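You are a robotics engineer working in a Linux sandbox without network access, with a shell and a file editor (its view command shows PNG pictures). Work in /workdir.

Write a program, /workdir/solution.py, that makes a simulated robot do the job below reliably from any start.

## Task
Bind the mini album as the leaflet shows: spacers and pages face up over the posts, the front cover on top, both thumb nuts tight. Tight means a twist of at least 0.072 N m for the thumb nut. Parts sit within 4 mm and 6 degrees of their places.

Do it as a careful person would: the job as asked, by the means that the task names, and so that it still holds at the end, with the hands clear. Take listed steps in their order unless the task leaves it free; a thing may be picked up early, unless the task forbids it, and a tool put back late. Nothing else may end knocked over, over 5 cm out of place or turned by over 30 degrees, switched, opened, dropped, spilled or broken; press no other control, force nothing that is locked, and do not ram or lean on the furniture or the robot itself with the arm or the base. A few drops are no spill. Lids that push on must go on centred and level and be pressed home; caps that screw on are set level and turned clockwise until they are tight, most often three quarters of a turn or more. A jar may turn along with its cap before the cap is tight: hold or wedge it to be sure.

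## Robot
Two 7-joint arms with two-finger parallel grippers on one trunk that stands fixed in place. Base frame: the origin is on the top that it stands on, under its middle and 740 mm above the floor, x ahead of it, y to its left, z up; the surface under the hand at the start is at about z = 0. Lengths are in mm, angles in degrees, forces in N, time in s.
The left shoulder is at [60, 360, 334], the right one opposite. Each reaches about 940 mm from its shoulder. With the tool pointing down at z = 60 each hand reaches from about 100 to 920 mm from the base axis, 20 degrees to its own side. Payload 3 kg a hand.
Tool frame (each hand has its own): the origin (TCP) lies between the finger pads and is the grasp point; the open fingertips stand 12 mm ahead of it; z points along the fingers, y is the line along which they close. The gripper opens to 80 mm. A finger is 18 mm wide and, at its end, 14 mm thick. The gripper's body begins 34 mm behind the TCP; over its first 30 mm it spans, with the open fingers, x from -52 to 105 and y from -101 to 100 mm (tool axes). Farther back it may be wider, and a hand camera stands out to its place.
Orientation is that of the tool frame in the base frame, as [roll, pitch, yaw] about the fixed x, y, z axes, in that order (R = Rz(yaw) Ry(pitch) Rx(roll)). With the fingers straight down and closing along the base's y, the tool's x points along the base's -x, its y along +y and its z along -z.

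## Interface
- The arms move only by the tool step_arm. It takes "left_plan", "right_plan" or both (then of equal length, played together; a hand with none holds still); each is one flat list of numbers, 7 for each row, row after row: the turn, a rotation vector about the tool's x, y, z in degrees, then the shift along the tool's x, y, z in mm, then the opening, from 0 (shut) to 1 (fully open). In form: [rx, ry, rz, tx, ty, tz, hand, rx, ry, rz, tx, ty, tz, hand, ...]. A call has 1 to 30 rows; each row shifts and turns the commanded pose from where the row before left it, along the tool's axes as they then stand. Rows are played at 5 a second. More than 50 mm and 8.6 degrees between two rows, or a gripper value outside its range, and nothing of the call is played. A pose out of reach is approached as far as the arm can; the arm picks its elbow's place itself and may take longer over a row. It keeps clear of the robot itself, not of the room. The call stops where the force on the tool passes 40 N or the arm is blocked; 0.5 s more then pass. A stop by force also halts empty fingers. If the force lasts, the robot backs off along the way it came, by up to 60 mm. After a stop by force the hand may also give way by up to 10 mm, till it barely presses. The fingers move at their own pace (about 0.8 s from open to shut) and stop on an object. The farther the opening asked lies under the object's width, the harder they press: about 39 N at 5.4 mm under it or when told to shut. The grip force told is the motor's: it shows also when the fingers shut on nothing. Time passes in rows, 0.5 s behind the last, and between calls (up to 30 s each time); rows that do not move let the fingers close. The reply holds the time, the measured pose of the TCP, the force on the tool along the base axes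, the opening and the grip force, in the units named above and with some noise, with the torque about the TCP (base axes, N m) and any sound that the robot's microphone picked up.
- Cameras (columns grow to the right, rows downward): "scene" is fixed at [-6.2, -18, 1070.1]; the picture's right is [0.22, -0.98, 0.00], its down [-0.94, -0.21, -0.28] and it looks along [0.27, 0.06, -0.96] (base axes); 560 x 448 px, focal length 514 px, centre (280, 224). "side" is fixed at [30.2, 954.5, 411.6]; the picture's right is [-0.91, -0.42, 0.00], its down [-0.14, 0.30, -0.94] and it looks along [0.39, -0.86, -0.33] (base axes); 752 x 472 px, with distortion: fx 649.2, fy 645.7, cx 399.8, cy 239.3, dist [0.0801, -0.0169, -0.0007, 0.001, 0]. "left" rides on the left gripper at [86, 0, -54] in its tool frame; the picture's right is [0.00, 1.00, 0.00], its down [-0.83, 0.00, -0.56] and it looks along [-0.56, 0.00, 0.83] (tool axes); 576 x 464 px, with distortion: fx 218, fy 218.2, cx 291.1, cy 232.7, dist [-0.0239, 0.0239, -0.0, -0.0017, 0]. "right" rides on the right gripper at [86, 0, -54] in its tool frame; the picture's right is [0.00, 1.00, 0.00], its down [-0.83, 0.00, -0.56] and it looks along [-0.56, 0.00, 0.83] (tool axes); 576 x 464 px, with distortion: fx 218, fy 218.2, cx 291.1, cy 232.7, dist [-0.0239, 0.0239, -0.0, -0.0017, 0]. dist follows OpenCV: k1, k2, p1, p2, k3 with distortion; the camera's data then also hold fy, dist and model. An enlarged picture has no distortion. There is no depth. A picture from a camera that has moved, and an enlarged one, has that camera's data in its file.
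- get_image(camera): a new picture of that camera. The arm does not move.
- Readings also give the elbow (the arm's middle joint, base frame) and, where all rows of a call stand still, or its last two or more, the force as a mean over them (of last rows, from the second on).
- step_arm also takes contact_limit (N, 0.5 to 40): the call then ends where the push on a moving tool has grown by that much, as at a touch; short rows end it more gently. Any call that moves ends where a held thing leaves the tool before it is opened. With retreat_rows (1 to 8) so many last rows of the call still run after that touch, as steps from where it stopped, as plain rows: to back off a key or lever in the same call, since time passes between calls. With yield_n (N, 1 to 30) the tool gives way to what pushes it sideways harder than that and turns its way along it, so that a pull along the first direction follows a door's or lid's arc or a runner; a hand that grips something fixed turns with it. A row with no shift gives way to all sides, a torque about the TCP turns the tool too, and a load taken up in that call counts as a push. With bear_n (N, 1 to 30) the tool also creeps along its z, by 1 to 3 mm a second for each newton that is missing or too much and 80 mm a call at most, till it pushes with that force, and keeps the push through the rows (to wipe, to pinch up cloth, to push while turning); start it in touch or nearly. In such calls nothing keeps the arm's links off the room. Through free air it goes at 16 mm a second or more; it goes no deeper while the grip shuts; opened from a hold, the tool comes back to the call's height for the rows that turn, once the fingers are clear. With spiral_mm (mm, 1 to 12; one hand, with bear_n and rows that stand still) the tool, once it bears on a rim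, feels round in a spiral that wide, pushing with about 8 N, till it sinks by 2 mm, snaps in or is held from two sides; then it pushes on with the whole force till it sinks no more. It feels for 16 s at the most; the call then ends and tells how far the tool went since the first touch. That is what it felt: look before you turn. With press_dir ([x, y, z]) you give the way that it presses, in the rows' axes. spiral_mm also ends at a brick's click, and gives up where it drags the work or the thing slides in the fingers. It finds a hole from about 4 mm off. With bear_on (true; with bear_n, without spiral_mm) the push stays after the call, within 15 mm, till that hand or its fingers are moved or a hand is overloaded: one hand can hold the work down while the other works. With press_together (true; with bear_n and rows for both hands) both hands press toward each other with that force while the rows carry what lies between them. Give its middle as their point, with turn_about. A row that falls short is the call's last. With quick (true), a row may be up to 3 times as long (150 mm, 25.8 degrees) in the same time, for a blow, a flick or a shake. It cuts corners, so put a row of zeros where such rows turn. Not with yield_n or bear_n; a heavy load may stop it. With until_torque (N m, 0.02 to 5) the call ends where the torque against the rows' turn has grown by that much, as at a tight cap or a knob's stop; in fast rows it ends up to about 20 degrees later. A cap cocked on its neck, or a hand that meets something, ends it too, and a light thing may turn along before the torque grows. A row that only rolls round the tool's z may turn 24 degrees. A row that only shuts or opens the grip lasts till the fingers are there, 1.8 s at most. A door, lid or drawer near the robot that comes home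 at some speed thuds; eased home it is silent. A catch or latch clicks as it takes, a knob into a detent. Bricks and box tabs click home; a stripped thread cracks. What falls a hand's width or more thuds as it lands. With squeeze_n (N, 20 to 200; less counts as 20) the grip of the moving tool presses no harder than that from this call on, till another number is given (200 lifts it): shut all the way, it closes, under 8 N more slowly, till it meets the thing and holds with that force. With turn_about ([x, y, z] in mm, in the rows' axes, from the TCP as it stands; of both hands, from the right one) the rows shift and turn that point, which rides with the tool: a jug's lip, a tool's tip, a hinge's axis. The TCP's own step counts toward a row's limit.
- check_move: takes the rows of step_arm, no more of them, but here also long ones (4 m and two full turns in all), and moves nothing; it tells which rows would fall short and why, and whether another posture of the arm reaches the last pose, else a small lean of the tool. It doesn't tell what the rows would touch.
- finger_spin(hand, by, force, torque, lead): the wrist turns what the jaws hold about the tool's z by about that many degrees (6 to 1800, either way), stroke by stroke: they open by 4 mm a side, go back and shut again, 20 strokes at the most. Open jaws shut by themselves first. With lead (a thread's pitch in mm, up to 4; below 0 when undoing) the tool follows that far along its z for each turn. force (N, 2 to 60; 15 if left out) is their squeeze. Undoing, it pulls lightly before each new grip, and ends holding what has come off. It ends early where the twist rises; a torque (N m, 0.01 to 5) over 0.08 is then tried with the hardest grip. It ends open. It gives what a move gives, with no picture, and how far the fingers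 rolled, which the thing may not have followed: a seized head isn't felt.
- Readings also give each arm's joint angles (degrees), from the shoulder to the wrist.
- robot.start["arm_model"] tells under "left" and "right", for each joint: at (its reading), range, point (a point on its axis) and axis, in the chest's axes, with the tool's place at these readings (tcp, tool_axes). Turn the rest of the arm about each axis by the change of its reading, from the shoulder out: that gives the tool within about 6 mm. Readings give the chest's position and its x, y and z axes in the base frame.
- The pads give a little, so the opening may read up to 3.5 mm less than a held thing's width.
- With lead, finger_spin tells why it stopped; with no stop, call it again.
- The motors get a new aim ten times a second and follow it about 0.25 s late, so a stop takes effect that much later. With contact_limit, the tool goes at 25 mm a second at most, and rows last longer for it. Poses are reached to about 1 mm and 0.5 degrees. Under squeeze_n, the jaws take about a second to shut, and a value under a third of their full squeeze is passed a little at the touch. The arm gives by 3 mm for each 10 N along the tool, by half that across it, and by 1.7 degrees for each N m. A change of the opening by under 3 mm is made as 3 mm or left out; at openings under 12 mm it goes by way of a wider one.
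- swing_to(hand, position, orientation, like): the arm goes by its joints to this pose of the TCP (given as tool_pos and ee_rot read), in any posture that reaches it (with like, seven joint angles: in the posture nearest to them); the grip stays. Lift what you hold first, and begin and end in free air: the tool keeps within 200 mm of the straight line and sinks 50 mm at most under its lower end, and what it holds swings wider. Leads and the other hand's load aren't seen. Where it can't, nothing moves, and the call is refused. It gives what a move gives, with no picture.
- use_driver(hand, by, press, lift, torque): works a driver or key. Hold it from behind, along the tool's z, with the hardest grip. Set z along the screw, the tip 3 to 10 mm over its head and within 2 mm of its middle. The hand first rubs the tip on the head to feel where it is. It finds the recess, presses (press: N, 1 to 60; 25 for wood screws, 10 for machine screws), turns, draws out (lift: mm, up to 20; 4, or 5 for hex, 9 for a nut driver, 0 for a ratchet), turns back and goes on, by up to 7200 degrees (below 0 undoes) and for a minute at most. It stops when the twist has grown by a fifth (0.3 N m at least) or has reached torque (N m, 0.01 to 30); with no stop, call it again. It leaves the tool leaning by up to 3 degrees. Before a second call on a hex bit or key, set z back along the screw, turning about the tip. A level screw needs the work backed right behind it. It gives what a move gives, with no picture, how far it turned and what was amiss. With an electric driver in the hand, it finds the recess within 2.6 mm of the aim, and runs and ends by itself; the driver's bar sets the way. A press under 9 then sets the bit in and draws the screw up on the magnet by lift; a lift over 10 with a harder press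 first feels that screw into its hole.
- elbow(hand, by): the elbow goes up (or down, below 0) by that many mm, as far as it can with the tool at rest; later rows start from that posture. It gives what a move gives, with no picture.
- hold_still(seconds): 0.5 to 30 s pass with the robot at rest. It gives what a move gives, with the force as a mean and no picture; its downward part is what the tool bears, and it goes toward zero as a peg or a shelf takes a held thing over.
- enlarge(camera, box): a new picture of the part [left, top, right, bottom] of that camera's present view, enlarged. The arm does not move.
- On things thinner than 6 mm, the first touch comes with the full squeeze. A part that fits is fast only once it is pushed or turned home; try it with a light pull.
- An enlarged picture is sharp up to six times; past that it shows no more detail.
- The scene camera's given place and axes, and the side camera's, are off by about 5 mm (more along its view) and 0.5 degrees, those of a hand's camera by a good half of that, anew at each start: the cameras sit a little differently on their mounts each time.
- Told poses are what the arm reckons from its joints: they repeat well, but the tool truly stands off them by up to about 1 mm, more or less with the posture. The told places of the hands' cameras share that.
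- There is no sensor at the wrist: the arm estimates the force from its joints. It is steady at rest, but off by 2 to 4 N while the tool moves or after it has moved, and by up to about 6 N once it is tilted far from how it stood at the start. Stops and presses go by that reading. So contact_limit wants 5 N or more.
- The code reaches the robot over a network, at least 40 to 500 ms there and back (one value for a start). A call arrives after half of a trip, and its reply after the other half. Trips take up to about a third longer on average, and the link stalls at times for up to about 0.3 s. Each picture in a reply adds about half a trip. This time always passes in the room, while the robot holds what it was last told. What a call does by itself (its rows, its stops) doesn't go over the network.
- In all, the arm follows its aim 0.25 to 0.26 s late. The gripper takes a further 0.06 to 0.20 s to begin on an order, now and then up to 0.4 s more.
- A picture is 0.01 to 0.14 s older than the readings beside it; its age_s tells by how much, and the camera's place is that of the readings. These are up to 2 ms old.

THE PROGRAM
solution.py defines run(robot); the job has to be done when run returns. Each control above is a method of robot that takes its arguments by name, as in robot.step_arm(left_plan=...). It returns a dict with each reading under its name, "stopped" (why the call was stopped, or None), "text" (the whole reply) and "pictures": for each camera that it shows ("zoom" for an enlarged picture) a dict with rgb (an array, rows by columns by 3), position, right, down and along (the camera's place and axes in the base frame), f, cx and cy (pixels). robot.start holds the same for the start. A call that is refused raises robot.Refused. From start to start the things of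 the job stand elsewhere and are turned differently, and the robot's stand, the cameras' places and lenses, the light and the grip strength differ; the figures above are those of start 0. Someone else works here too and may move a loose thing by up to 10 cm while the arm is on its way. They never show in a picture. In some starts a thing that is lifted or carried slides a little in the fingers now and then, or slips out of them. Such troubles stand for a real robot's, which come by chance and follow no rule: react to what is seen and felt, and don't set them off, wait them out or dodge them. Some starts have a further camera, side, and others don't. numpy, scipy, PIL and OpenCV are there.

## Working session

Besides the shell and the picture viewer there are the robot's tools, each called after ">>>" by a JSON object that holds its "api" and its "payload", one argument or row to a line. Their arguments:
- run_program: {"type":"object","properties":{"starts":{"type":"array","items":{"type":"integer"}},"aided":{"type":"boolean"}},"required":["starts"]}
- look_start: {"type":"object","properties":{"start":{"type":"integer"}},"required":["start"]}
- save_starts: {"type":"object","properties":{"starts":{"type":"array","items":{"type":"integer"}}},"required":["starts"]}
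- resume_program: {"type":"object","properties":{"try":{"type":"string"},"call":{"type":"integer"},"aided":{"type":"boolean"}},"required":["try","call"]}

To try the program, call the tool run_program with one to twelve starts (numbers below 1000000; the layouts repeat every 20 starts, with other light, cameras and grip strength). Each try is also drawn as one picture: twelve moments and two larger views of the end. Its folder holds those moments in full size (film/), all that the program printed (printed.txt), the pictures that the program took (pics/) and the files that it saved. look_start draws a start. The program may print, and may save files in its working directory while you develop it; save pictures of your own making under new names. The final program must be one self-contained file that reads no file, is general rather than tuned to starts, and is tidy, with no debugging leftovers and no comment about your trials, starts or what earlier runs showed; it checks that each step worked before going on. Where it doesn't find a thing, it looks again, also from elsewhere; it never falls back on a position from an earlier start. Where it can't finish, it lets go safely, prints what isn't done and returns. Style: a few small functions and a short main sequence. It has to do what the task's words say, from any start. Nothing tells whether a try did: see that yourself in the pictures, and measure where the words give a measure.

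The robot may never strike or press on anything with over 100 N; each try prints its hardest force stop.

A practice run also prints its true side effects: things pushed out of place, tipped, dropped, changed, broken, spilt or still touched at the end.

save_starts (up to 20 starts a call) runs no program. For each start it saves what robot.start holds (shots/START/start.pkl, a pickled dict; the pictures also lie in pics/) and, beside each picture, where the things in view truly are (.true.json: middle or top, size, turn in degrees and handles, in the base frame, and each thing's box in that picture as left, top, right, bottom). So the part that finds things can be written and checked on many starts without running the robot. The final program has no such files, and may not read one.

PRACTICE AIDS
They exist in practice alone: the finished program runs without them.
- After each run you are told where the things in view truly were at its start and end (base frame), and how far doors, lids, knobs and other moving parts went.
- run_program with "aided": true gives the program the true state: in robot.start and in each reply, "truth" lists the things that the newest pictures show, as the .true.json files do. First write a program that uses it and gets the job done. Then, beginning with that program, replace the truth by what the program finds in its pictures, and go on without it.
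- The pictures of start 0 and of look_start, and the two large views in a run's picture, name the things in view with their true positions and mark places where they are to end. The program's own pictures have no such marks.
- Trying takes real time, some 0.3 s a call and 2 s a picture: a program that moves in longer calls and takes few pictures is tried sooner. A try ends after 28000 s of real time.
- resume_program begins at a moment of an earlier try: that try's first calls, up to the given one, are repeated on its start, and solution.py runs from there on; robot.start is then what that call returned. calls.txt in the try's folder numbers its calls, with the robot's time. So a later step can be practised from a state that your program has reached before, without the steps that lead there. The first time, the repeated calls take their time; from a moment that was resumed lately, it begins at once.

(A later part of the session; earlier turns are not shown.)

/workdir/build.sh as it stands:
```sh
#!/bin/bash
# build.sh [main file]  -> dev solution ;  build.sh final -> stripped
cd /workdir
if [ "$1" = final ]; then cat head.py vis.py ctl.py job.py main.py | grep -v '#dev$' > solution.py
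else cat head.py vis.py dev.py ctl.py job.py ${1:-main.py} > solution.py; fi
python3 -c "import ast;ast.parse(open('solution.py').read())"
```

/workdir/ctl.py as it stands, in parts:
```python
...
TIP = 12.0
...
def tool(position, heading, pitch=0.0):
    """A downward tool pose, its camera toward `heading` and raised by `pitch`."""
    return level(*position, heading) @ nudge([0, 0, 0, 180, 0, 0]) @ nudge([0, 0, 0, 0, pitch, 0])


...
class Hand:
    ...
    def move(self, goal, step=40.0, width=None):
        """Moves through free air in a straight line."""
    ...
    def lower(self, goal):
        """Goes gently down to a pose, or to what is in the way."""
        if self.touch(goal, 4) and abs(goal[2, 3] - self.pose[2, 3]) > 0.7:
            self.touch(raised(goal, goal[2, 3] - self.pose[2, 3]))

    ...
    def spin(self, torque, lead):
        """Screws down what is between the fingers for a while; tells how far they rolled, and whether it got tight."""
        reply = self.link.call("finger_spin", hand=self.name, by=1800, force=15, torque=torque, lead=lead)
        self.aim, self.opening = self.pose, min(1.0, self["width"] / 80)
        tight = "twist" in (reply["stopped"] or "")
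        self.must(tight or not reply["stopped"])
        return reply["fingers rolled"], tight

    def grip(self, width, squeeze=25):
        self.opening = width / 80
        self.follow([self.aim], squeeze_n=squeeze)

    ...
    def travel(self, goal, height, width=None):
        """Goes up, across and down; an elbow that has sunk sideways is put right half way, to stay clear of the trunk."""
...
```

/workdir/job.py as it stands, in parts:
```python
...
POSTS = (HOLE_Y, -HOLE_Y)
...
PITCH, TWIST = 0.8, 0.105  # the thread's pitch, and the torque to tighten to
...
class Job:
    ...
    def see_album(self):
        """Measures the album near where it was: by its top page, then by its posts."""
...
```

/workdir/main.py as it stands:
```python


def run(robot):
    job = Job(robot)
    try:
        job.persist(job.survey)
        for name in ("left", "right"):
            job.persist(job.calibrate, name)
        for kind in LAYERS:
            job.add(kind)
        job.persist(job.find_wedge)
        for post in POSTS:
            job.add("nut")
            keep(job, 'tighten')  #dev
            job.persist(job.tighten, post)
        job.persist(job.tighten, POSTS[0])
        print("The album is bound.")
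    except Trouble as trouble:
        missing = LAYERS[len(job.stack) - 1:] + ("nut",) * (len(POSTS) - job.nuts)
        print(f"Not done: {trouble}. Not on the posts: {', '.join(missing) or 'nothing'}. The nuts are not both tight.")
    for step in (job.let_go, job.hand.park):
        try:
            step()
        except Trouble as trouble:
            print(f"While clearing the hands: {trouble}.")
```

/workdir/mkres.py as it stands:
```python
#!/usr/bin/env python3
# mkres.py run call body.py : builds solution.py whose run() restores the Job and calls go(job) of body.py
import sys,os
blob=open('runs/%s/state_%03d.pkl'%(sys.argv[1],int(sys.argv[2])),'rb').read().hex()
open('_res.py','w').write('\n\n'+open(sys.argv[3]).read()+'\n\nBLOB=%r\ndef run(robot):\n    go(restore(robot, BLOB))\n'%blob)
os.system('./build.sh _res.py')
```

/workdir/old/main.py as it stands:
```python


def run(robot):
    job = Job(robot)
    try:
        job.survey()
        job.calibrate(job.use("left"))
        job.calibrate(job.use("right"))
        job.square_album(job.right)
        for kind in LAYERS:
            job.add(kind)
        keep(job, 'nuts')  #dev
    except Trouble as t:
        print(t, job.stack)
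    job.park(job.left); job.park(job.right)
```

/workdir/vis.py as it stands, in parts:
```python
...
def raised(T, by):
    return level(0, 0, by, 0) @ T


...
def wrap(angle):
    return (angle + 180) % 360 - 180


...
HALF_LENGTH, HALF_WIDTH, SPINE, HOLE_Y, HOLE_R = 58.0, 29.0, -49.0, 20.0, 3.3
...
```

```bash
cd /workdir && cat > b12.py <<'EOF'
def go(job):
    job.nuts=2; hand=job.right; hand.aim=hand.pose; job.hand=hand
    job.left.aim=job.left.pose
    for post in POSTS[::-1]:
        hold=lambda: job.album @ tool([SPINE, post, job.height + TIP + 5.5], 195)
        out=[]
        for torque in (0.04,0.06,0.075,0.09,0.105,0.12,0.14,0.17,0.2,0.25)[:10 if post<0 else 7]:
            hand.travel(raised(hold(),40),85,width=76); job.see_album()
            T=job.link.truth
            a=[t['yaw'] for t in T if 'front' in t['name']][0]
            n=min((t for t in T if 'nut' in t['name']),key=lambda t:np.hypot(*(np.array(t['centre'][:2])-hold()[:2,3])))
            hand.grip(30); hand.lower(hold())
            try: r=hand.spin(torque,PITCH)
            except Trouble as t: r=str(t)
            out.append('before %g: nut-album %d album %d; then %s'%(torque,wrap(n['yaw']-a),a,r))
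            hand.move(raised(hand.aim,40),20)
        print(post,*out,sep='\n')
EOF
python3 mkres.py 042_start19 368 b12.py
```

```text
(no output)
```

>>> {"api": "resume_program", "payload": {
  "try": "042_start19",
  "call": 397,
  "aided": true
}}

```text
start 19: the program crashed; ended at 1354 s after 69 calls; force stops 0; side effects: none; picture: runs/044_start19/film.png
truly, at the start (base frame, mm): album back cover middle [345.0, 13.0, 18.0], turned -152.0 degrees; spacer strip middle [266.0, -107.0, 16.0], turned -96.0 degrees; pink album page middle [366.0, 279.0, 17.0], turned -89.0 degrees; spacer strip middle [261.0, -157.0, 16.0], turned -96.0 degrees; yellow album page middle [359.0, -181.0, 17.0], turned -96.0 degrees; spacer strip middle [256.0, -206.0, 16.0], turned -96.0 degrees; green album page middle [465.0, 356.0, 17.0], turned -89.0 degrees; spacer strip middle [251.0, -256.0, 16.0], turned -96.0 degrees; blue album page middle [266.0, 322.0, 17.0], turned -89.0 degrees; spacer strip middle [246.0, -306.0, 16.0], turned -96.0 degrees; album front cover middle [457.0, -207.0, 16.0], turned -96.0 degrees; thumb nut middle [352.0, -277.0, 12.0], turned 2.0 degrees; thumb nut middle [391.0, -293.0, 12.0], turned -126.0 degrees; mini album leaflet middle [636.0, 99.0, 133.0], turned -88.0 degrees; mini album parts board middle [354.0, -227.0, 7.0], turned -96.0 degrees; mini album parts board middle [366.0, 328.0, 7.0], turned -89.0 degrees
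truly, at the end (base frame, mm): album back cover middle [423.0, -47.0, 18.0], turned -27.0 degrees; spacer strip middle [379.0, -24.0, 4.0], turned -28.0 degrees; pink album page middle [427.0, -48.0, 8.0], turned -27.0 degrees; spacer strip middle [380.0, -24.0, 9.0], turned -28.0 degrees; yellow album page middle [426.0, -49.0, 13.0], turned -27.0 degrees; spacer strip middle [380.0, -25.0, 14.0], turned -28.0 degrees; green album page middle [426.0, -49.0, 18.0], turned -27.0 degrees; spacer strip middle [379.0, -25.0, 19.0], turned -27.0 degrees; blue album page middle [426.0, -49.0, 23.0], turned -27.0 degrees; spacer strip middle [379.0, -25.0, 24.0], turned -27.0 degrees; album front cover middle [422.0, -47.0, 27.0], turned -28.0 degrees; thumb nut middle [389.0, -7.0, 34.0], turned -43.0 degrees; thumb nut middle [370.0, -42.0, 34.0], turned 175.0 degrees; mini album parts board middle [355.0, -237.0, 7.0], turned -95.0 degrees; mini album leaflet middle [636.0, 99.0, 133.0], turned -88.0 degrees; mini album parts board middle [366.0, 328.0, 7.0], turned -89.0 degrees
-20.0
before 0.04: nut-album -149 album -3; then (1.0, True)
before 0.06: nut-album -150 album -3; then (2.0, True)
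before 0.075: nut-album -152 album -4; then (2.0, True)
before 0.09: nut-album -152 album -2; then (9.0, True)
before 0.105: nut-album -152 album -2; then (9.0, True)
before 0.12: nut-album -152 album -2; then (30.0, True)
before 0.14: nut-album -154 album -1; then the right hand was stopped: the grip shut on nothing
before 0.17: nut-album -155 album -8; then the right hand was stopped: the grip shut on nothing
before 0.2: nut-album -156 album -14; then the right hand was stopped: the grip shut on nothing
before 0.25: nut-album -157 album -23; then the right hand was stopped: the grip shut on nothing
Traceback (most recent call last):
  File "solution.py", line 1156, in run
    go(restore(robot, BLOB))
    ~~^^^^^^^^^^^^^^^^^^^^^^
  File "solution.py", line 1142, in go
    hand.travel(raised(hold(),40),85,width=76); job.see_album()
                                                ~~~~~~~~~~~~~^^
  File "solution.py", line 824, in see_album
    raise AlbumLost("the album is not where it was")
<run_path>.AlbumLost: the album is not where it was
```

```bash
cd /workdir && cat build.sh && ./build.sh && wc -l solution.py vis.py ctl.py job.py main.py dev.py head.py && ls runs | tail -5
```

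```text
#!/bin/bash
# build.sh [main file]  -> dev solution ;  build.sh final -> stripped
cd /workdir
if [ "$1" = final ]; then cat head.py vis.py ctl.py job.py main.py | grep -v '#dev$' > solution.py
else cat head.py vis.py dev.py ctl.py job.py ${1:-main.py} > solution.py; fi
python3 -c "import ast;ast.parse(open('solution.py').read())"
  1157 solution.py
   374 vis.py
   221 ctl.py
   506 job.py
    25 main.py
    31 dev.py
     0 head.py
  2314 total
042_start19
042_start3
042_start6
043_start19
044_start19
```

```bash
cd /workdir && cat vis.py
```

```text
from collections import Counter, namedtuple

import cv2
import numpy as np
from scipy.ndimage import gaussian_filter1d
from scipy.optimize import least_squares
from scipy.spatial.transform import Rotation

# ---------------------------------------------------------------- geometry

def frame(position, turn=np.eye(3)):
    T = np.eye(4)
    T[:3, :3], T[:3, 3] = turn, position
    return T


def level(x, y, z, yaw):
    return frame([x, y, z], Rotation.from_euler("z", yaw, degrees=True).as_matrix())


def nudge(v):
    """A shift v[:3] (mm) with a turn v[3:] (rotation vector, degrees)."""
    return frame(v[:3], Rotation.from_rotvec(v[3:], degrees=True).as_matrix())


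def apply(T, points):
    return np.asarray(points, float) @ T[:3, :3].T + T[:3, 3]


def raised(T, by):
    return level(0, 0, by, 0) @ T


def yaw_of(T):
    return np.degrees(np.arctan2(T[1, 0], T[0, 0]))


def tilt_of(T):
    return np.degrees(np.arccos(np.clip(T[2, 2], -1, 1)))


def wrap(angle):
    return (angle + 180) % 360 - 180


def apart(A, B):
    return float(np.hypot(*(A[:2, 3] - B[:2, 3])))


def crossing(a, b, c, d):
    """The point of the line through a and b that is nearest to the line through c and d."""
    return a + (b - a) * np.linalg.lstsq(np.column_stack([b - a, c - d]), c - a, rcond=None)[0][0]


# ---------------------------------------------------------------- the parts
# A part's frame lies in the middle of its upper face, x pointing from the holes to the free end.

HALF_LENGTH, HALF_WIDTH, SPINE, HOLE_Y, HOLE_R = 58.0, 29.0, -49.0, 20.0, 3.3
ORNAMENT_X, ORNAMENT_R, NUT_R, NUT_HEIGHT = 33.0, 16.0, 7.1, 12.0
POST_TOP, POST_TIP = 37.0, ((34.5, 2.5), (37.0, 1.5))  # the tip as (height, radius)
WHOLE = (-99, 99)
LIFTS = (0, -12, 12, 24)  # how far over its usual height a stray part may lie
SMOOTH, ROUGH = 0.25, 0.55  # the most grain that the cap of a nut shows in the open, and with things mirrored in it
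THICKNESS = dict(back=3, front=3, spacer=3, pink=2, yellow=2, green=2, blue=2, nut=NUT_HEIGHT)

# log(R/G), log(B/G), log brightness, each with its tolerance
COLOURS = dict(
    white=((0.03, -0.04, 5.35), (0.2, 0.22, 0.55)), black=((0.0, 0.05, 3.7), (0.25, 0.3, 0.55)),
    pink=((0.42, 0.14, 5.1), (0.18, 0.22, 0.6)), yellow=((0.18, -1.2, 4.85), (0.2, 0.4, 0.6)),
    green=((-0.55, -0.42, 4.4), (0.25, 0.27, 0.7)), blue=((-0.42, 0.65, 4.3), (0.27, 0.35, 0.7)),
    red=((1.3, 0.28, 4.2), (0.45, 0.3, 0.7)), tan=((0.22, -0.45, 4.95), (0.15, 0.25, 0.6)),
    brass=((0.26, -1.15, 4.3), (0.22, 0.42, 0.7)), gleam=((0.15, -0.9, 5.15), (0.12, 0.25, 0.3)),
    glare=((0.04, -0.45, 5.48), (0.12, 0.35, 0.2)))


def box(x0, x1, y0, y1):
    return lambda x, y: (x >= x0) & (x <= x1) & (y >= y0) & (y <= y1)


def ring(cx, cy, r0, r1):
    return lambda x, y: abs(np.hypot(x - cx, y - cy) - (r0 + r1) / 2) <= (r1 - r0) / 2


def page_patches(body, ornament):
    return [(body, box(-39, -35, -26, 26)), ("white", box(-31, 9, -20, 20)), (body, box(52, 56, -26, 26)),
            (body, box(-38, 56, 23.5, 27.5)), (body, box(-38, 56, -27.5, -23.5)), (ornament, ring(ORNAMENT_X, 0, -1, 8)),
            (body, lambda x, y: ring(ORNAMENT_X, 0, 18.5, 22)(x, y) & (abs(y) < 20))]


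# What each part looks like from above: (appearance, patch of its face).
PATCHES = dict(
    back=page_patches("black", "red"), pink=page_patches("pink", "red"), yellow=page_patches("yellow", "blue"),
    green=page_patches("green", "white"), blue=page_patches("blue", "yellow"),
    front=[("red", box(-45, -40, -27, 27)), ("red", box(-56, -45, -14, 14)), ("white", box(-13, 30, -9, 9)),
           ("edge", lambda x, y: (abs(x - 8) < 44) & (abs(abs(y) - 20) < 6)), ("edge", box(37, 54, -25, 25)),
           ("edge", box(-37, -30, -25, 25))],
    spacer=[("tan", box(-7, 7, -27, 27)), ("plain", box(-6, 6, -14, 14)), ("edge", box(-10, -8, -26, 26)),
            ("edge", box(8, 10, -26, 26)), ("edge", lambda x, y: (abs(x) < 7) & (abs(abs(y) - 29) < 1.1)),
            ("edge", lambda x, y: ring(0, HOLE_Y, 2, 4)(x, abs(y)))],
    nut=[(name, ring(far * np.cos(a), far * np.sin(a), -1, size))
         for name, far, size in (("metal", 3.5, 3), ("other", 16, 5)) for a in np.arange(6) * np.pi / 3])

PRINT, RIM, FOOT = 0, 1, 2


def line_edge(a, b, kind, z=0.0, gap=1.5):
    """Rows of point, outward normal and kind along an edge that runs anticlockwise round its face."""
    a, b = np.array(a, float), np.array(b, float)
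    length = np.linalg.norm(b - a)
    d = (b - a) / length
    return [[*(a + d * s), z, d[1], -d[0], 0, kind] for s in np.linspace(gap, length - gap, int(length / 2))]


def box_edges(x0, x1, y, kind, z=0.0):
    corners = [(x0, -y), (x1, -y), (x1, y), (x0, y)]
    return [e for i in range(4) for e in line_edge(corners[i - 1], corners[i], kind, z)]


def round_edge(cx, cy, r, kind, z=0.0, count=24, sign=1):
    return [[cx + r * np.cos(a), cy + r * np.sin(a), z, sign * np.cos(a), sign * np.sin(a), 0, kind]
            for a in np.arange(count) * 2 * np.pi / count]


def part_edges(kind):
    """The edges of a part: the rims of its walls that face away, the feet of those that are seen, and its print."""
    if kind == "nut":
        return np.array(round_edge(0, 0, NUT_R, PRINT, -0.35, 60) + round_edge(0, 0, NUT_R + 0.2, FOOT, -NUT_HEIGHT, 30))
    half, spine = (9, 0) if kind == "spacer" else (HALF_LENGTH, SPINE)
    edges = []
    for wall, z in ((RIM, 0), (FOOT, -THICKNESS[kind])):
        edges += box_edges(-half, half, HALF_WIDTH, wall, z)
        for y in (-HOLE_Y, HOLE_Y) if kind != "back" else ():
            edges += round_edge(spine, y, HOLE_R, wall, z, sign=-1)
    if kind == "front":
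        edges += box_edges(-37.1, 55.1, 26.15, PRINT, 0.1)
    elif kind != "spacer":
        edges += box_edges(-33.25, 11.12, 22.17, PRINT, 0.1)
    return np.array(edges)


EDGES = {kind: part_edges(kind) for kind in THICKNESS}


# ---------------------------------------------------------------- seeing

class View:
    """A picture with the pose of its camera; `fix` corrects that pose in the camera's own axes."""

    def __init__(self, picture, fix=np.eye(4)):
        self.picture = picture
        self.told = frame(picture["position"], np.column_stack([picture[k] for k in ("right", "down", "along")]))
        self.pose = self.told @ fix
        self.eye = self.pose[:3, 3]
        self.rgb = cv2.GaussianBlur(picture["rgb"].astype(np.float32) + 8, (0, 0), 0.9)

    def project(self, points, pose=None):
        pose = self.pose if pose is None else pose
        p, c = (points - pose[:3, 3]) @ pose[:3, :3], self.picture
        x, y = np.moveaxis(p[..., :2] / np.maximum(p[..., 2:], 1), -1, 0)
        k1, k2, p1, p2, k3 = c.get("dist", [0] * 5)
        r = np.minimum(x * x + y * y, 4)
        g = 1 + r * (k1 + r * (k2 + r * k3))
        x, y = x * g + 2 * p1 * x * y + p2 * (r + 2 * x * x), y * g + p1 * (r + 2 * y * y) + 2 * p2 * x * y
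        return np.stack([c["cx"] + c["f"] * x - 0.5, c["cy"] + c.get("fy", c["f"]) * y - 0.5], -1)

    def hide(self, corners):
        """Blanks out what a convex body covers."""
        cover = cv2.fillConvexPoly(np.zeros(self.rgb.shape[:2], np.uint8), cv2.convexHull(self.project(corners).astype(np.int32)), 1)
        self.rgb[cover > 0] = np.nan

    def sample(self, points):
        """The colours at a grid of points, NaN where the picture does not show them."""
        px = self.project(points).astype(np.float32)
        return cv2.remap(self.rgb, px[..., 0], px[..., 1], cv2.INTER_CUBIC, borderValue=(np.nan,) * 3)


def likeness(log, colour):
    mean, spread = COLOURS[colour]
    tone = np.stack([log[..., 0] - log[..., 1], log[..., 2] - log[..., 1], log.mean(-1)], -1)
    return 1 / (1 + (((tone - mean) / spread) ** 2).sum(-1) ** 2 / 4)


def appearance(log, name):
    """How much each point of a picture (the logarithm of its colours) has some look, from 0 to 1."""
    if name in ("metal", "other"):
        share = np.max([likeness(log, colour) for colour in ("brass", "gleam", "glare")], axis=0)
    elif name in ("edge", "plain"):
        share = np.clip(np.sqrt(sum((g ** 2).sum(-1) for g in np.gradient(log, axis=(0, 1)))) / 0.12 - 0.25, 0, 1)
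    else:
        share = likeness(log, name)
    share = np.nan_to_num(share, nan=0.3).astype(np.float32)
    return 1 - share if name in ("other", "plain") else share


def spot(view, kind, around, radius, turns=180, cell=1.0, count=1, span=WHOLE):
    """The likeliest poses of a part in the plane of `around`, within a radius and so many degrees of it.
    `span` is the stretch of the part's length that is in view."""
    half = int((dict(nut=23, spacer=32).get(kind, 65)) / cell)
    n = int(radius / cell) + half
    x, y = np.meshgrid(*[np.arange(-n, n + 1) * cell] * 2)
    log = np.log(view.sample(apply(around, np.stack([x, y, 0 * x], -1))).clip(1))
    maps = {name: appearance(log, name) for name, _ in PATCHES[kind]}
    kx, ky = (g[n - half:n + half + 1, n - half:n + half + 1] for g in (x, y))
    patches = [(name, patch) for name, patch in PATCHES[kind] if (patch(kx, ky) & (kx < span[1])).any()]
    turns = min(turns, dict(nut=0, spacer=90).get(kind, 180))
    best, best_turn = np.zeros_like(x), np.zeros_like(x)
    for turn in np.arange(-(turns // 4), turns // 4 + 1) * 4.0:
        c, s = np.cos(np.radians(turn)), np.sin(np.radians(turn))
        score = np.ones_like(x)
        for name, patch in patches:
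            mask = (patch(c * kx + s * ky, c * ky - s * kx) & (c * kx + s * ky < span[1])).astype(np.float32)
            score *= cv2.filter2D(maps[name], -1, mask / mask.sum()).clip(1e-3)
        best_turn[score > best] = turn
        best = np.maximum(best, score)
    best = best ** (1 / len(patches)) * (np.hypot(x, y) <= radius)
    found = []
    for _ in range(count):
        i = np.unravel_index(best.argmax(), best.shape)
        found.append((float(best[i]), around @ level(x[i], y[i], 0, best_turn[i])))
        best[np.hypot(x - x[i], y - y[i]) < 0.6 * half * cell] = 0
    return found


def trace(view, pose, edges, reach, red):
    """Finds the visible model edges in the picture: their points, image normals (mm per pixel) and sightings.
    Of a `red` part only the steps from its own colour to any other count."""
    points, normals = apply(pose, edges[:, :3]), edges[:, 3:6] @ pose[:3, :3].T
    sight = view.eye - points
    facing = (sight * normals).sum(1) / np.linalg.norm(sight, axis=1)
    shown = np.choose(edges[:, 6].astype(int), [True, facing < 0.08, facing > 0.08])
    edges, points, normals = edges[shown], points[shown], normals[shown]
    steps = np.linspace(-reach, reach, 41)
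    colours = view.sample(points[:, None] + steps[:, None] * normals[:, None])
    slope = np.linalg.norm(np.gradient(colours, steps, axis=1), axis=-1) / colours.mean((1, 2))[:, None]
    if red:
        redness = (colours[..., 0] - colours[..., 1]) / 80
        slope = np.gradient(redness, steps, axis=1) * np.where(edges[:, 6:] == PRINT, 1, -1)
    slope = gaussian_filter1d(np.nan_to_num(slope), 1.5, axis=1).clip(0)
    peaks = (slope[:, 1:-1] >= slope[:, :-2]) & (slope[:, 1:-1] >= slope[:, 2:])
    i = (peaks * (slope * np.exp(-0.5 * (steps / reach) ** 2))[:, 1:-1]).argmax(1) + 1
    a, b, c = (slope[np.arange(len(i)), i + k] for k in (-1, 0, 1))
    offset = steps[i] + np.clip((c - a) / (2 * np.maximum(2 * b - a - c, 1e-6)), -1, 1) * reach / 20
    at = view.project(points)
    along = view.project(points + np.cross(pose[:3, 2], normals)) - at
    across = along[:, ::-1] * [1, -1]
    across /= ((view.project(points + normals) - at) * across).sum(1, keepdims=True)
    strength = np.clip(b / 0.25, 0, 1) * (b >= a) * (b >= c)
    inside = np.isfinite(colours).all((1, 2))
    return edges[inside, :3], across[inside], view.project(points + offset[:, None] * normals)[inside], strength[inside]


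def fit(view, pose, edges, freedom, reaches, red=False):
    """Refines a pose on the picture's edges; `freedom` is its doubt along and about its axes.
    Returns the pose and the share of the edges that agree with it."""
    v, agree = np.zeros(6), 0.0
    for reach in reaches:
        points, across, seen, strength = trace(view, pose @ nudge(v), edges, reach, red)
        if len(points) < 0.25 * len(edges):
            return pose, 0.0

        def misses(u):
            return ((view.project(apply(pose @ nudge(u), points)) - seen) * across).sum(1)

        slopes = np.column_stack([(misses(v + 0.01 * e) - misses(v)) / 0.01 for e in np.eye(6)])
        prior = np.diag((0.3 * reach ** 2 / np.array(freedom)) ** 2)
        for scale in reach * np.array([0.8, 0.4, 0.25, 0.2]):
            miss = misses(v)
            weighted = slopes.T * strength / (1 + (miss / scale) ** 2) ** 2
            v = v - np.linalg.solve(weighted @ slopes + prior, weighted @ miss + prior @ v)
        agree = float(np.mean((abs(misses(v)) < 0.35 * max(1, reach)) * (strength > 0.4)))
    return pose @ nudge(v), agree


def camera_fix(sightings, height):
    """The correction of a hand camera's pose that makes its views of one level part agree, and the misfit (mm)."""
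    corners = [[x, y, 0] for x in (-HALF_LENGTH, HALF_LENGTH) for y in (-HALF_WIDTH, HALF_WIDTH)]
    first = sightings[0][1]

    def misses(v):
        points = apply(level(v[6], v[7], height + v[9], v[8]), corners)
        out = [(view.project(points, view.told @ nudge(v[:6])) - view.project(apply(pose, corners))).ravel()
               * np.linalg.norm(pose[:3, 3] - view.eye) / view.picture["f"] for view, pose in sightings]
        return np.concatenate(out + [v[:3] * 0.05, v[3:6] * 0.5, [v[9] * 0.3]])

    result = least_squares(misses, np.r_[np.zeros(6), first[:2, 3], yaw_of(first), 0])
    return nudge(result.x[:6]), float(np.abs(result.fun[:-7]).max())


def post_edges(view, spine, posts, bare_from):
    """The flat tips and the outlines of posts as this view has them; `spine` lies on the table between the posts."""
    eye, edges = apply(np.linalg.inv(spine), view.eye), []
    for y in posts:
        edges += round_edge(0, y, POST_TIP[1][1], PRINT, POST_TOP, 20)
        sight = eye - [0, y, POST_TOP]
        for a in np.arctan2(-sight[1], -sight[0]) + np.linspace(-0.5, 0.5, 13) * np.pi:
            n = np.array([np.cos(a), np.sin(a), 0])
            (z, r), (tip_z, tip_r) = POST_TIP
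            if r - tip_r > (z - tip_z) * (n @ sight) / sight[2]:
                shaft = np.linspace(max(bare_from + 2, 27), z - 1, 4) if abs(n @ sight) < 1e-6 else []
                edges += [[*([0, y, h] + r * n), *n, PRINT] for h in (z, *shaft)]
    return np.array(edges)


def find_posts(view, spine, posts, bare_from, rise):
    """Refines `spine` on the posts themselves; returns it and the share of their edges that agree."""
    edges = post_edges(view, spine, posts, bare_from)
    shifts = np.array([(x, y, 0) for x in np.arange(-8, 9) / 4 for y in np.arange(-8, 9) / 4])
    sides = [np.log(view.sample(apply(spine, edges[:, :3] + shifts[:, None] + d * edges[:, 3:6])).clip(1)) for d in (-0.25, 0.25)]
    contrast = np.nan_to_num(np.sqrt(np.linalg.norm(sides[0] - sides[1], axis=-1)))
    best = shifts[contrast.mean(1).argmax()]
    return fit(view, spine @ frame(best), edges, [1, 1, rise, 0.01, 0.01, 2], (0.8, 0.6, 0.5))


def grain(view, pose):
    """How rough a nut looks round a place, from 0 to 1, and the heading of its lines."""
    x, y = np.meshgrid(*[np.arange(-12, 13) / 2.5] * 2)
    light = np.log(view.sample(pose[:3, 3] + np.stack([x, y, 0 * x], -1)).mean(-1).clip(1))
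    dy, dx = np.nan_to_num(np.gradient(light, 0.4))
    slopes = (dx + 1j * dy)[np.hypot(x, y) < 4.7] ** 2
    slopes /= abs(slopes) + 0.15 ** 2
    return abs(slopes).mean(), np.degrees(np.angle(slopes.sum())) / 2 + 90


def find_board(view, around):
    """The side of a grey board that runs about along x and has the wooden table at its +y, or None."""
    x, y = np.meshgrid(np.arange(-70, 71, 4.0), np.arange(-110, 111.0))
    best = (0.08, None)
    for turn in range(-30, 31):
        log = np.log(view.sample(apply(around @ level(0, 0, 0, turn), np.stack([x, y, 0 * x], -1))).clip(1))
        step = 6 * gaussian_filter1d(np.nan_to_num(log[..., 0] - log[..., 2], nan=0.2), 2.5, axis=0, order=1)
        step = np.quantile(step, 0.2, axis=1)
        best = max(best, (step.max(), around @ level(0, 0, 0, turn) @ level(0, y[step.argmax(), 0], 0, 0)), key=lambda b: b[0])
    note('   board', *best)  #dev
    return best[1]


def locate(view, kind, around, radius, turns=16, lifts=(0,), span=WHOLE, leans=((0, 0),), rise=10):
    """The pose of a part near `around` (or so many mm above it), or None. It is taken to be as level as `around`
    unless one of the `leans` fits the picture better; `rise` is the doubt about its height."""
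    edges, best = EDGES[kind][(EDGES[kind][:, 0] > span[0]) & (EDGES[kind][:, 0] < span[1])], (0.0, None)
    turn, reaches, likely = (0.01, (3, 2.5, 2, 2), 0.65) if kind == "nut" else (10, (4, 3, 2.5, 2, 1.5, 1, 1), 0.45)
    starts = [(level(x, y, 0, 0), 0.01) for x, y in ((0, 0), (-4, 0), (4, 0), (0, -4), (0, 4))]
    starts += [(nudge([0, 0, 0, *lean, 0]), 8) for lean in leans]

    def looks_right(pose, agree):
        colour = spot(view, kind, pose, 2, 0, span=span)[0][0]
        return colour > likely if kind != "nut" else colour > (0.45 if agree > 0.85 else likely) and grain(view, pose)[0] < ROUGH

    for lift in (None, *lifts):
        score, guess = (1, around) if lift is None else spot(view, kind, raised(around, lift), radius, turns, span=span)[0]
        for start, tilt in starts if score > likely else ():
            pose, agree = fit(view, guess @ start, edges, [10, 10, rise, tilt, tilt, turn], reaches, kind == "front")
            if agree - 0.005 * tilt > best[0] and looks_right(pose, agree):
                best = agree - 0.005 * tilt, pose
        if best[0] > 0.8:
            break
    note('   locate', kind, lift, 'colour', spot(view, kind, best[1], 2, 0, span=span)[0][0] if best[0] else -score, 'agree', *best, *(['grain', grain(view, best[1])[0]] if kind == 'nut' and best[0] else []))  #dev
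    return best[1] if best[0] > 0.55 else None


def place_nut(first, second, around):
    """A nut's pose from two views, or None. The frame of one that has fallen over has its z along the nut's lines."""
    def seen_in_both(lift):
        score, middle = spot(first, "nut", raised(around, lift), 35)[0]
        return min(score, spot(second, "nut", middle, 2)[0][0]), middle

    score, middle = max(map(seen_in_both, range(-15, 31, 3)), key=lambda seen: seen[0])
    note('   blob', score, middle, *grain(first, middle))  #dev
    if score < 0.72:
        return None
    caps = [locate(view, "nut", raised(middle, 4), 6, leans=()) for view in (first, second)]
    if all(cap is not None and grain(view, cap)[0] < SMOOTH for view, cap in zip((first, second), caps)):
        return frame(crossing(first.eye, caps[0][:3, 3], second.eye, caps[1][:3, 3]))
    return level(*middle[:3, 3], grain(first, middle)[1]) @ nudge([0, 0, 0, 0, 90, 0])
```

```bash
cd /workdir && cat ctl.py main.py dev.py
```

```text
# ---------------------------------------------------------------- moving

TIP = 12.0


class Trouble(Exception):
    """A step did not go as it should."""


class AlbumLost(Trouble):
    """The album is not where it was last seen."""


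def tool(position, heading, pitch=0.0):
    """A downward tool pose, its camera toward `heading` and raised by `pitch`."""
    return level(*position, heading) @ nudge([0, 0, 0, 180, 0, 0]) @ nudge([0, 0, 0, 0, pitch, 0])


def heading_of(T):
    return np.degrees(np.arctan2(T[0, 1], -T[1, 1]))


def gripper_blocks(half):
    """The corners of the body, the pads and the knuckles of a gripper that is open by so much to each side."""
    pad = np.array([(x, half + y, z) for x in (-9.5, 9.5) for y in (0, 14) for z in (11.5, -9)])
    knuckle = np.array([(x, half + y, -8) for x in (-10, 10) for y in (4, 16)]
                       + [(x, y, -34) for x in (-13, 13) for y in (15 + 0.4 * half, 35 + 0.75 * half)])
    return [[(x, y, -34) for x in (19, -300) for y in (-200, 200)], pad, knuckle, pad * [1, -1, 1], knuckle * [1, -1, 1]]


def near(A, B, distance):
    miss = np.linalg.inv(A) @ B
    return np.linalg.norm(miss[:3, 3]) < distance and np.trace(miss[:3, :3]) > 2.998


class Link:
    """The robot and its newest readings."""

    def __init__(self, robot):
        self.robot, self.state = robot, robot.start
        self.n = 0  #dev

    def call(self, control, **arguments):
        try:
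            reply = getattr(self.robot, control)(**arguments)
        except self.robot.Refused as refusal:
            raise Trouble(f"{control} was refused: {refusal}")
        if "left_tool_pos" in reply:
            self.state = reply
        logcall(self, control, arguments, reply)  #dev
        return reply


class Hand:
    def __init__(self, link, name):
        self.link, self.name, self.side = link, name, 1 if name == "left" else -1
        self.aim, self.opening = self.pose, min(1.0, self["width"] / 80)
        self.lens, self.fix = View(link.state["pictures"][name]), np.eye(4)
        self.mount = np.linalg.inv(self.pose) @ self.lens.told
        self.held = None  # the pose, in the tool, of the part that it carries

    def __getitem__(self, reading):
        return self.link.state[self.name + "_" + reading]

    @property
    def pose(self):
        return frame(self["tool_pos"], Rotation.from_euler("xyz", self["ee_rot"], degrees=True).as_matrix())

    @property
    def grips(self):
        return self["finger_force"] > 5 and self["width"] > 4

    def bearing(self, T):
        return np.degrees(np.arctan2(T[1, 3] - 360 * self.side, T[0, 3] - 60))

    def wrist_at(self, T):
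        """The last joint's angle in a usual posture at this pose."""
        return wrap(self.side * (heading_of(T) - 180 - self.bearing(T)) + 45) - 45

    def cramped(self, T):
        """Whether the wrist comes so near the shoulder at this pose that the elbow has to swing out sideways."""
        way = [60, 360 * self.side, 334] - apply(T, [0, 0, -207])
        along = way @ T[:3, 2]
        return np.hypot(np.sqrt(way @ way - along ** 2) - 88, along) < 236

    def line(self, start, goal, step, degrees=8):
        """Poses along a straight line, turning the way round that the wrist allows."""
        turn = wrap(heading_of(goal) - heading_of(start))
        if abs(turn) > 20:
            wrist = self["joint angles"][6] + self.side * (turn - wrap(self.bearing(goal) - self.bearing(start)))
            turn += 360 * self.side * round((self.wrist_at(goal) - wrist) / 360)
        lean = Rotation.from_matrix((level(0, 0, 0, turn) @ start)[:3, :3].T @ goal[:3, :3]).as_rotvec(degrees=True)
        shift = goal[:3, 3] - start[:3, 3]
        count = int(max(1, np.ceil(np.linalg.norm(shift) / step), np.ceil((abs(turn) + np.linalg.norm(lean)) / degrees)))
        return [frame(start[:3, 3] + s * shift, (level(0, 0, 0, s * turn) @ start @ nudge([0, 0, 0, *(s * lean)]))[:3, :3])
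                for s in np.arange(1, count + 1) / count]

    def plan(self, poses):
        rows = [np.linalg.inv(a) @ b for a, b in zip([self.aim] + poses, poses)]
        return {self.name + "_plan": [float(x) for row in rows for x in (
            *Rotation.from_matrix(row[:3, :3]).as_rotvec(degrees=True), *row[:3, 3], self.opening)]}

    def follow(self, poses, **options):
        """Plays the poses; tells whether they ran to their end."""
        for i in range(0, len(poses), 30):
            if self.link.call("step_arm", **self.plan(poses[i:i + 30]), **options)["stopped"]:
                self.aim = self.pose
                return False
            self.aim = poses[i:i + 30][-1]
        return True

    def must(self, ran):
        if not ran:
            raise Trouble(f"the {self.name} hand was stopped: {self.link.state['stopped']}")

    def move(self, goal, step=40.0, width=None):
        """Moves through free air in a straight line."""
        self.opening = self.opening if width is None else width / 80
        for _ in range(2):
            self.must(self.follow(self.line(self.aim, goal, step) + [goal] * 3))
            if near(goal, self.pose, 4):
                return
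            self.aim = self.pose
        raise Trouble(f"the {self.name} hand cannot reach {np.round(goal[:3, 3])}")

    def touch(self, goal, step=2.0, limit=7):
        """Moves gently until it meets something; tells whether it got all the way."""
        return self.follow(self.line(self.aim, goal, step) + [goal], contact_limit=limit)

    def lower(self, goal):
        """Goes gently down to a pose, or to what is in the way."""
        if self.touch(goal, 4) and abs(goal[2, 3] - self.pose[2, 3]) > 0.7:
            self.touch(raised(goal, goal[2, 3] - self.pose[2, 3]))

    def approach(self, goal, point=(0, 0, 0), within=0.35):
        """Comes straight down on a pose, again and again, till the joints' friction leaves a point of the tool true."""
        offset = np.zeros(3)
        for _ in range(4):
            end = frame(offset) @ goal
            self.must(self.follow(self.line(self.aim, raised(end, 12), 20) + [raised(end, h) for h in (12, 10, 8, 6, 4, 2, 0, 0)]))
            miss = apply(goal, point) - apply(self.pose, point)
            note('  approach miss', miss)  #dev
            if np.hypot(*miss[:2]) < within and abs(miss[2]) < 0.7:
                break
            offset = np.clip(offset + 0.7 * miss, -3, 3)

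    def feel_in(self):
        """Bears down, feels round in a small spiral till what it holds sinks, and eases off; returns the lowest pose."""
        down = [float(x) for x in -self.aim[2, :3]]
        self.follow([self.aim] * 3, bear_n=8, spiral_mm=3, press_dir=down)
        lowest = self.pose
        self.follow([raised(self.aim, 3)] * 4)
        self.aim = self.pose
        return lowest

    def spin(self, torque, lead):
        """Screws down what is between the fingers for a while; tells how far they rolled, and whether it got tight."""
        reply = self.link.call("finger_spin", hand=self.name, by=1800, force=15, torque=torque, lead=lead)
        self.aim, self.opening = self.pose, min(1.0, self["width"] / 80)
        tight = "twist" in (reply["stopped"] or "")
        self.must(tight or not reply["stopped"])
        return reply["fingers rolled"], tight

    def grip(self, width, squeeze=25):
        self.opening = width / 80
        self.follow([self.aim], squeeze_n=squeeze)

    def release(self):
        self.grip(min(80, self["width"] + 13))
        self.held = None

    def way(self, goal, height):
        """The corners of a path up to a safe height, across and down."""
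        return [raised(T, max(0.0, height - T[2, 3])) for T in (self.aim, goal)] + [goal]

    def travel(self, goal, height, width=None):
        """Goes up, across and down; an elbow that has sunk sideways is put right half way, to stay clear of the trunk."""
        up, across, down = self.way(goal, height)
        if not near(up, self.aim, 2):
            self.move(up, 20)
        if abs(self["joint angles"][2]) > 27 and apart(up, across) > 150:
            poses = self.line(up, across, 40)
            self.move(poses[len(poses) // 3])
            self.link.call("elbow", hand=self.name, by=200)
            if abs(self["joint angles"][2]) > 45 and not self.reaches(goal, height):
                self.park()
        self.move(across, width=width)
        if not near(down, self.aim, 2):
            self.move(down, 20)

    def park(self):
        """Goes to rest high over its own side, where it can take up its usual posture again."""
        rest = tool([530, 500, 350], 200) if self.name == "left" else tool([520, -470, 300], 180)
        if near(rest, self.aim, 5):
            return
        self.move(self.way(rest, 100)[0], 20)
        self.move(rest)
        if max(abs(self["joint angles"][2]), abs(self["joint angles"][4])) > 10:
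            self.link.call("swing_to", hand=self.name, position=self["tool_pos"], orientation=self["ee_rot"],
                           like=[-21, -5, 0, 130, 0, 50, -10])
            self.aim = self.pose

    def reaches(self, goal, height):
        """Whether the hand can travel to a pose, with some room to spare toward its own shoulder."""
        corners = [self.aim] + self.way(goal, height) + [frame(-6 * level(0, 0, 0, self.bearing(goal))[:3, 0]) @ goal]
        poses = [T for a, b in zip(corners, corners[1:]) for T in self.line(a, b, 120, 25)]
        return "every row is in reach" in self.link.call("check_move", **self.plan(poses))["text"]

    def look(self, pose, half, margin=0.0, between_fingers=False):
        """A picture of the hand's camera, enlarged on a rectangle about a pose, as a rule with the gripper blanked out."""
        corners = [[x * (half[0] + margin), y * (half[1] + margin), 0] for x in (-1, 1) for y in (-1, 1)]
        px = self.lens.project(apply(pose, corners), self.pose @ self.mount @ self.fix)
        size = np.array(self.lens.rgb.shape[1::-1])
        low = np.clip(px.min(0), 0, size - 100)
        window = [int(b) for b in (*low, *np.clip(px.max(0), low + 80, size))]
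        view = View(self.link.call("enlarge", camera=self.name, box=window)["pictures"]["zoom"], self.fix)
        for block in () if between_fingers else gripper_blocks(self["width"] / 2):
            view.hide(apply(self.pose, block))
        return view


def run(robot):
    job = Job(robot)
    try:
        job.persist(job.survey)
        for name in ("left", "right"):
            job.persist(job.calibrate, name)
        for kind in LAYERS:
            job.add(kind)
        job.persist(job.find_wedge)
        for post in POSTS:
            job.add("nut")
            keep(job, 'tighten')  #dev
            job.persist(job.tighten, post)
        job.persist(job.tighten, POSTS[0])
        print("The album is bound.")
    except Trouble as trouble:
        missing = LAYERS[len(job.stack) - 1:] + ("nut",) * (len(POSTS) - job.nuts)
        print(f"Not done: {trouble}. Not on the posts: {', '.join(missing) or 'nothing'}. The nuts are not both tight.")
    for step in (job.let_go, job.hand.park):
        try:
            step()
        except Trouble as trouble:
            print(f"While clearing the hands: {trouble}.")
import pickle as _p, time as _t  #dev
_LOG = []  #dev
def note(*a):  #dev
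    def f(x):  #dev
        if isinstance(x, np.ndarray) and x.shape == (4, 4): return '[%.1f %.1f %.1f y%.1f t%.1f]' % (*x[:3, 3], yaw_of(x), tilt_of(x))  #dev
        if isinstance(x, (float, np.floating)): return '%.2f' % x  #dev
        if isinstance(x, np.ndarray): return str(np.round(x, 2).tolist())  #dev
        return str(x)  #dev
    if not _LOG: _LOG.append(open('log.txt', 'w'))  #dev
    print(*map(f, a), file=_LOG[0], flush=True)  #dev
def logcall(self, control, arguments, reply):  #dev
    self.n += 1  #dev
    h = 'left' if 'left_plan' in arguments or arguments.get('hand') == 'left' or arguments.get('camera') == 'left' else 'right'  #dev
    extra = [l for l in reply['text'].split('\n') if not l.startswith(('left_', 'right_', 'chest', 'time')) and 'joints allow' not in l and 'of its own' not in l]  #dev
    note('#%d' % self.n, control, h[0].upper(), {k: v for k, v in arguments.items() if k not in ('left_plan', 'right_plan', 'hand', 'camera', 'box', 'like', 'position', 'orientation')} or '', *([reply[h + k] for k in ('_tool_pos', '_force', '_width', '_finger_force')] + [reply[h + '_ft_torque'][2], [round(a) for a in reply[h + '_joint angles']]] if h + '_tool_pos' in reply and control not in ('enlarge', 'get_image', 'check_move') else []), *extra)  #dev
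    if 'truth' in reply and reply['pictures']: self.truth = reply['truth']  #dev
    for p in reply.get('pictures', {}).values(): cv2.imwrite('c%03d.jpg' % self.n, p['rgb'][:, :, ::-1], [1, 95]); _p.dump({k: v for k, v in p.items() if k != 'rgb'}, open('c%03d.pkl' % self.n, 'wb'))  #dev
def keep(job, label):  #dev
    d = {k: v for k, v in job.__dict__.items() if k not in ('link', 'left', 'right', 'hand', 'tried')}; d['handname'] = job.hand.name  #dev
    hands = [dict(aim=h.aim, opening=h.opening, fix=h.fix, mount=h.mount, lens={k: v for k, v in h.lens.picture.items() if k != 'rgb'}) for h in (job.left, job.right)]  #dev
    _p.dump((job.link.n, d, hands), open('state_%03d.pkl' % job.link.n, 'wb'))  #dev
    note('=====', label, 'call', job.link.n)  #dev
def restore(robot, blob):  #dev
    n, d, hands = _p.loads(bytes.fromhex(blob))  #dev
    job = Job.__new__(Job); job.rails = []; job.__dict__.update(d); job.link = Link(robot); job.link.n = n  #dev
    if 'left_tool_pos' not in robot.start: job.link.call('hold_still', seconds=0.5)  #dev
    job.link.state = dict(job.link.state, pictures={k: dict(h['lens'], rgb=np.zeros((464, 576, 3), np.uint8)) for k, h in zip(('left', 'right'), hands)})  #dev
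    job.left, job.right = Hand(job.link, 'left'), Hand(job.link, 'right')  #dev
    for h, s in zip((job.left, job.right), hands): h.aim, h.opening, h.fix, h.mount = s['aim'], s['opening'], s['fix'], s['mount']  #dev
    job.hand = job.right if d.get('handname') == 'right' else job.left; job.tried = Counter()  #dev
    return job  #dev
```

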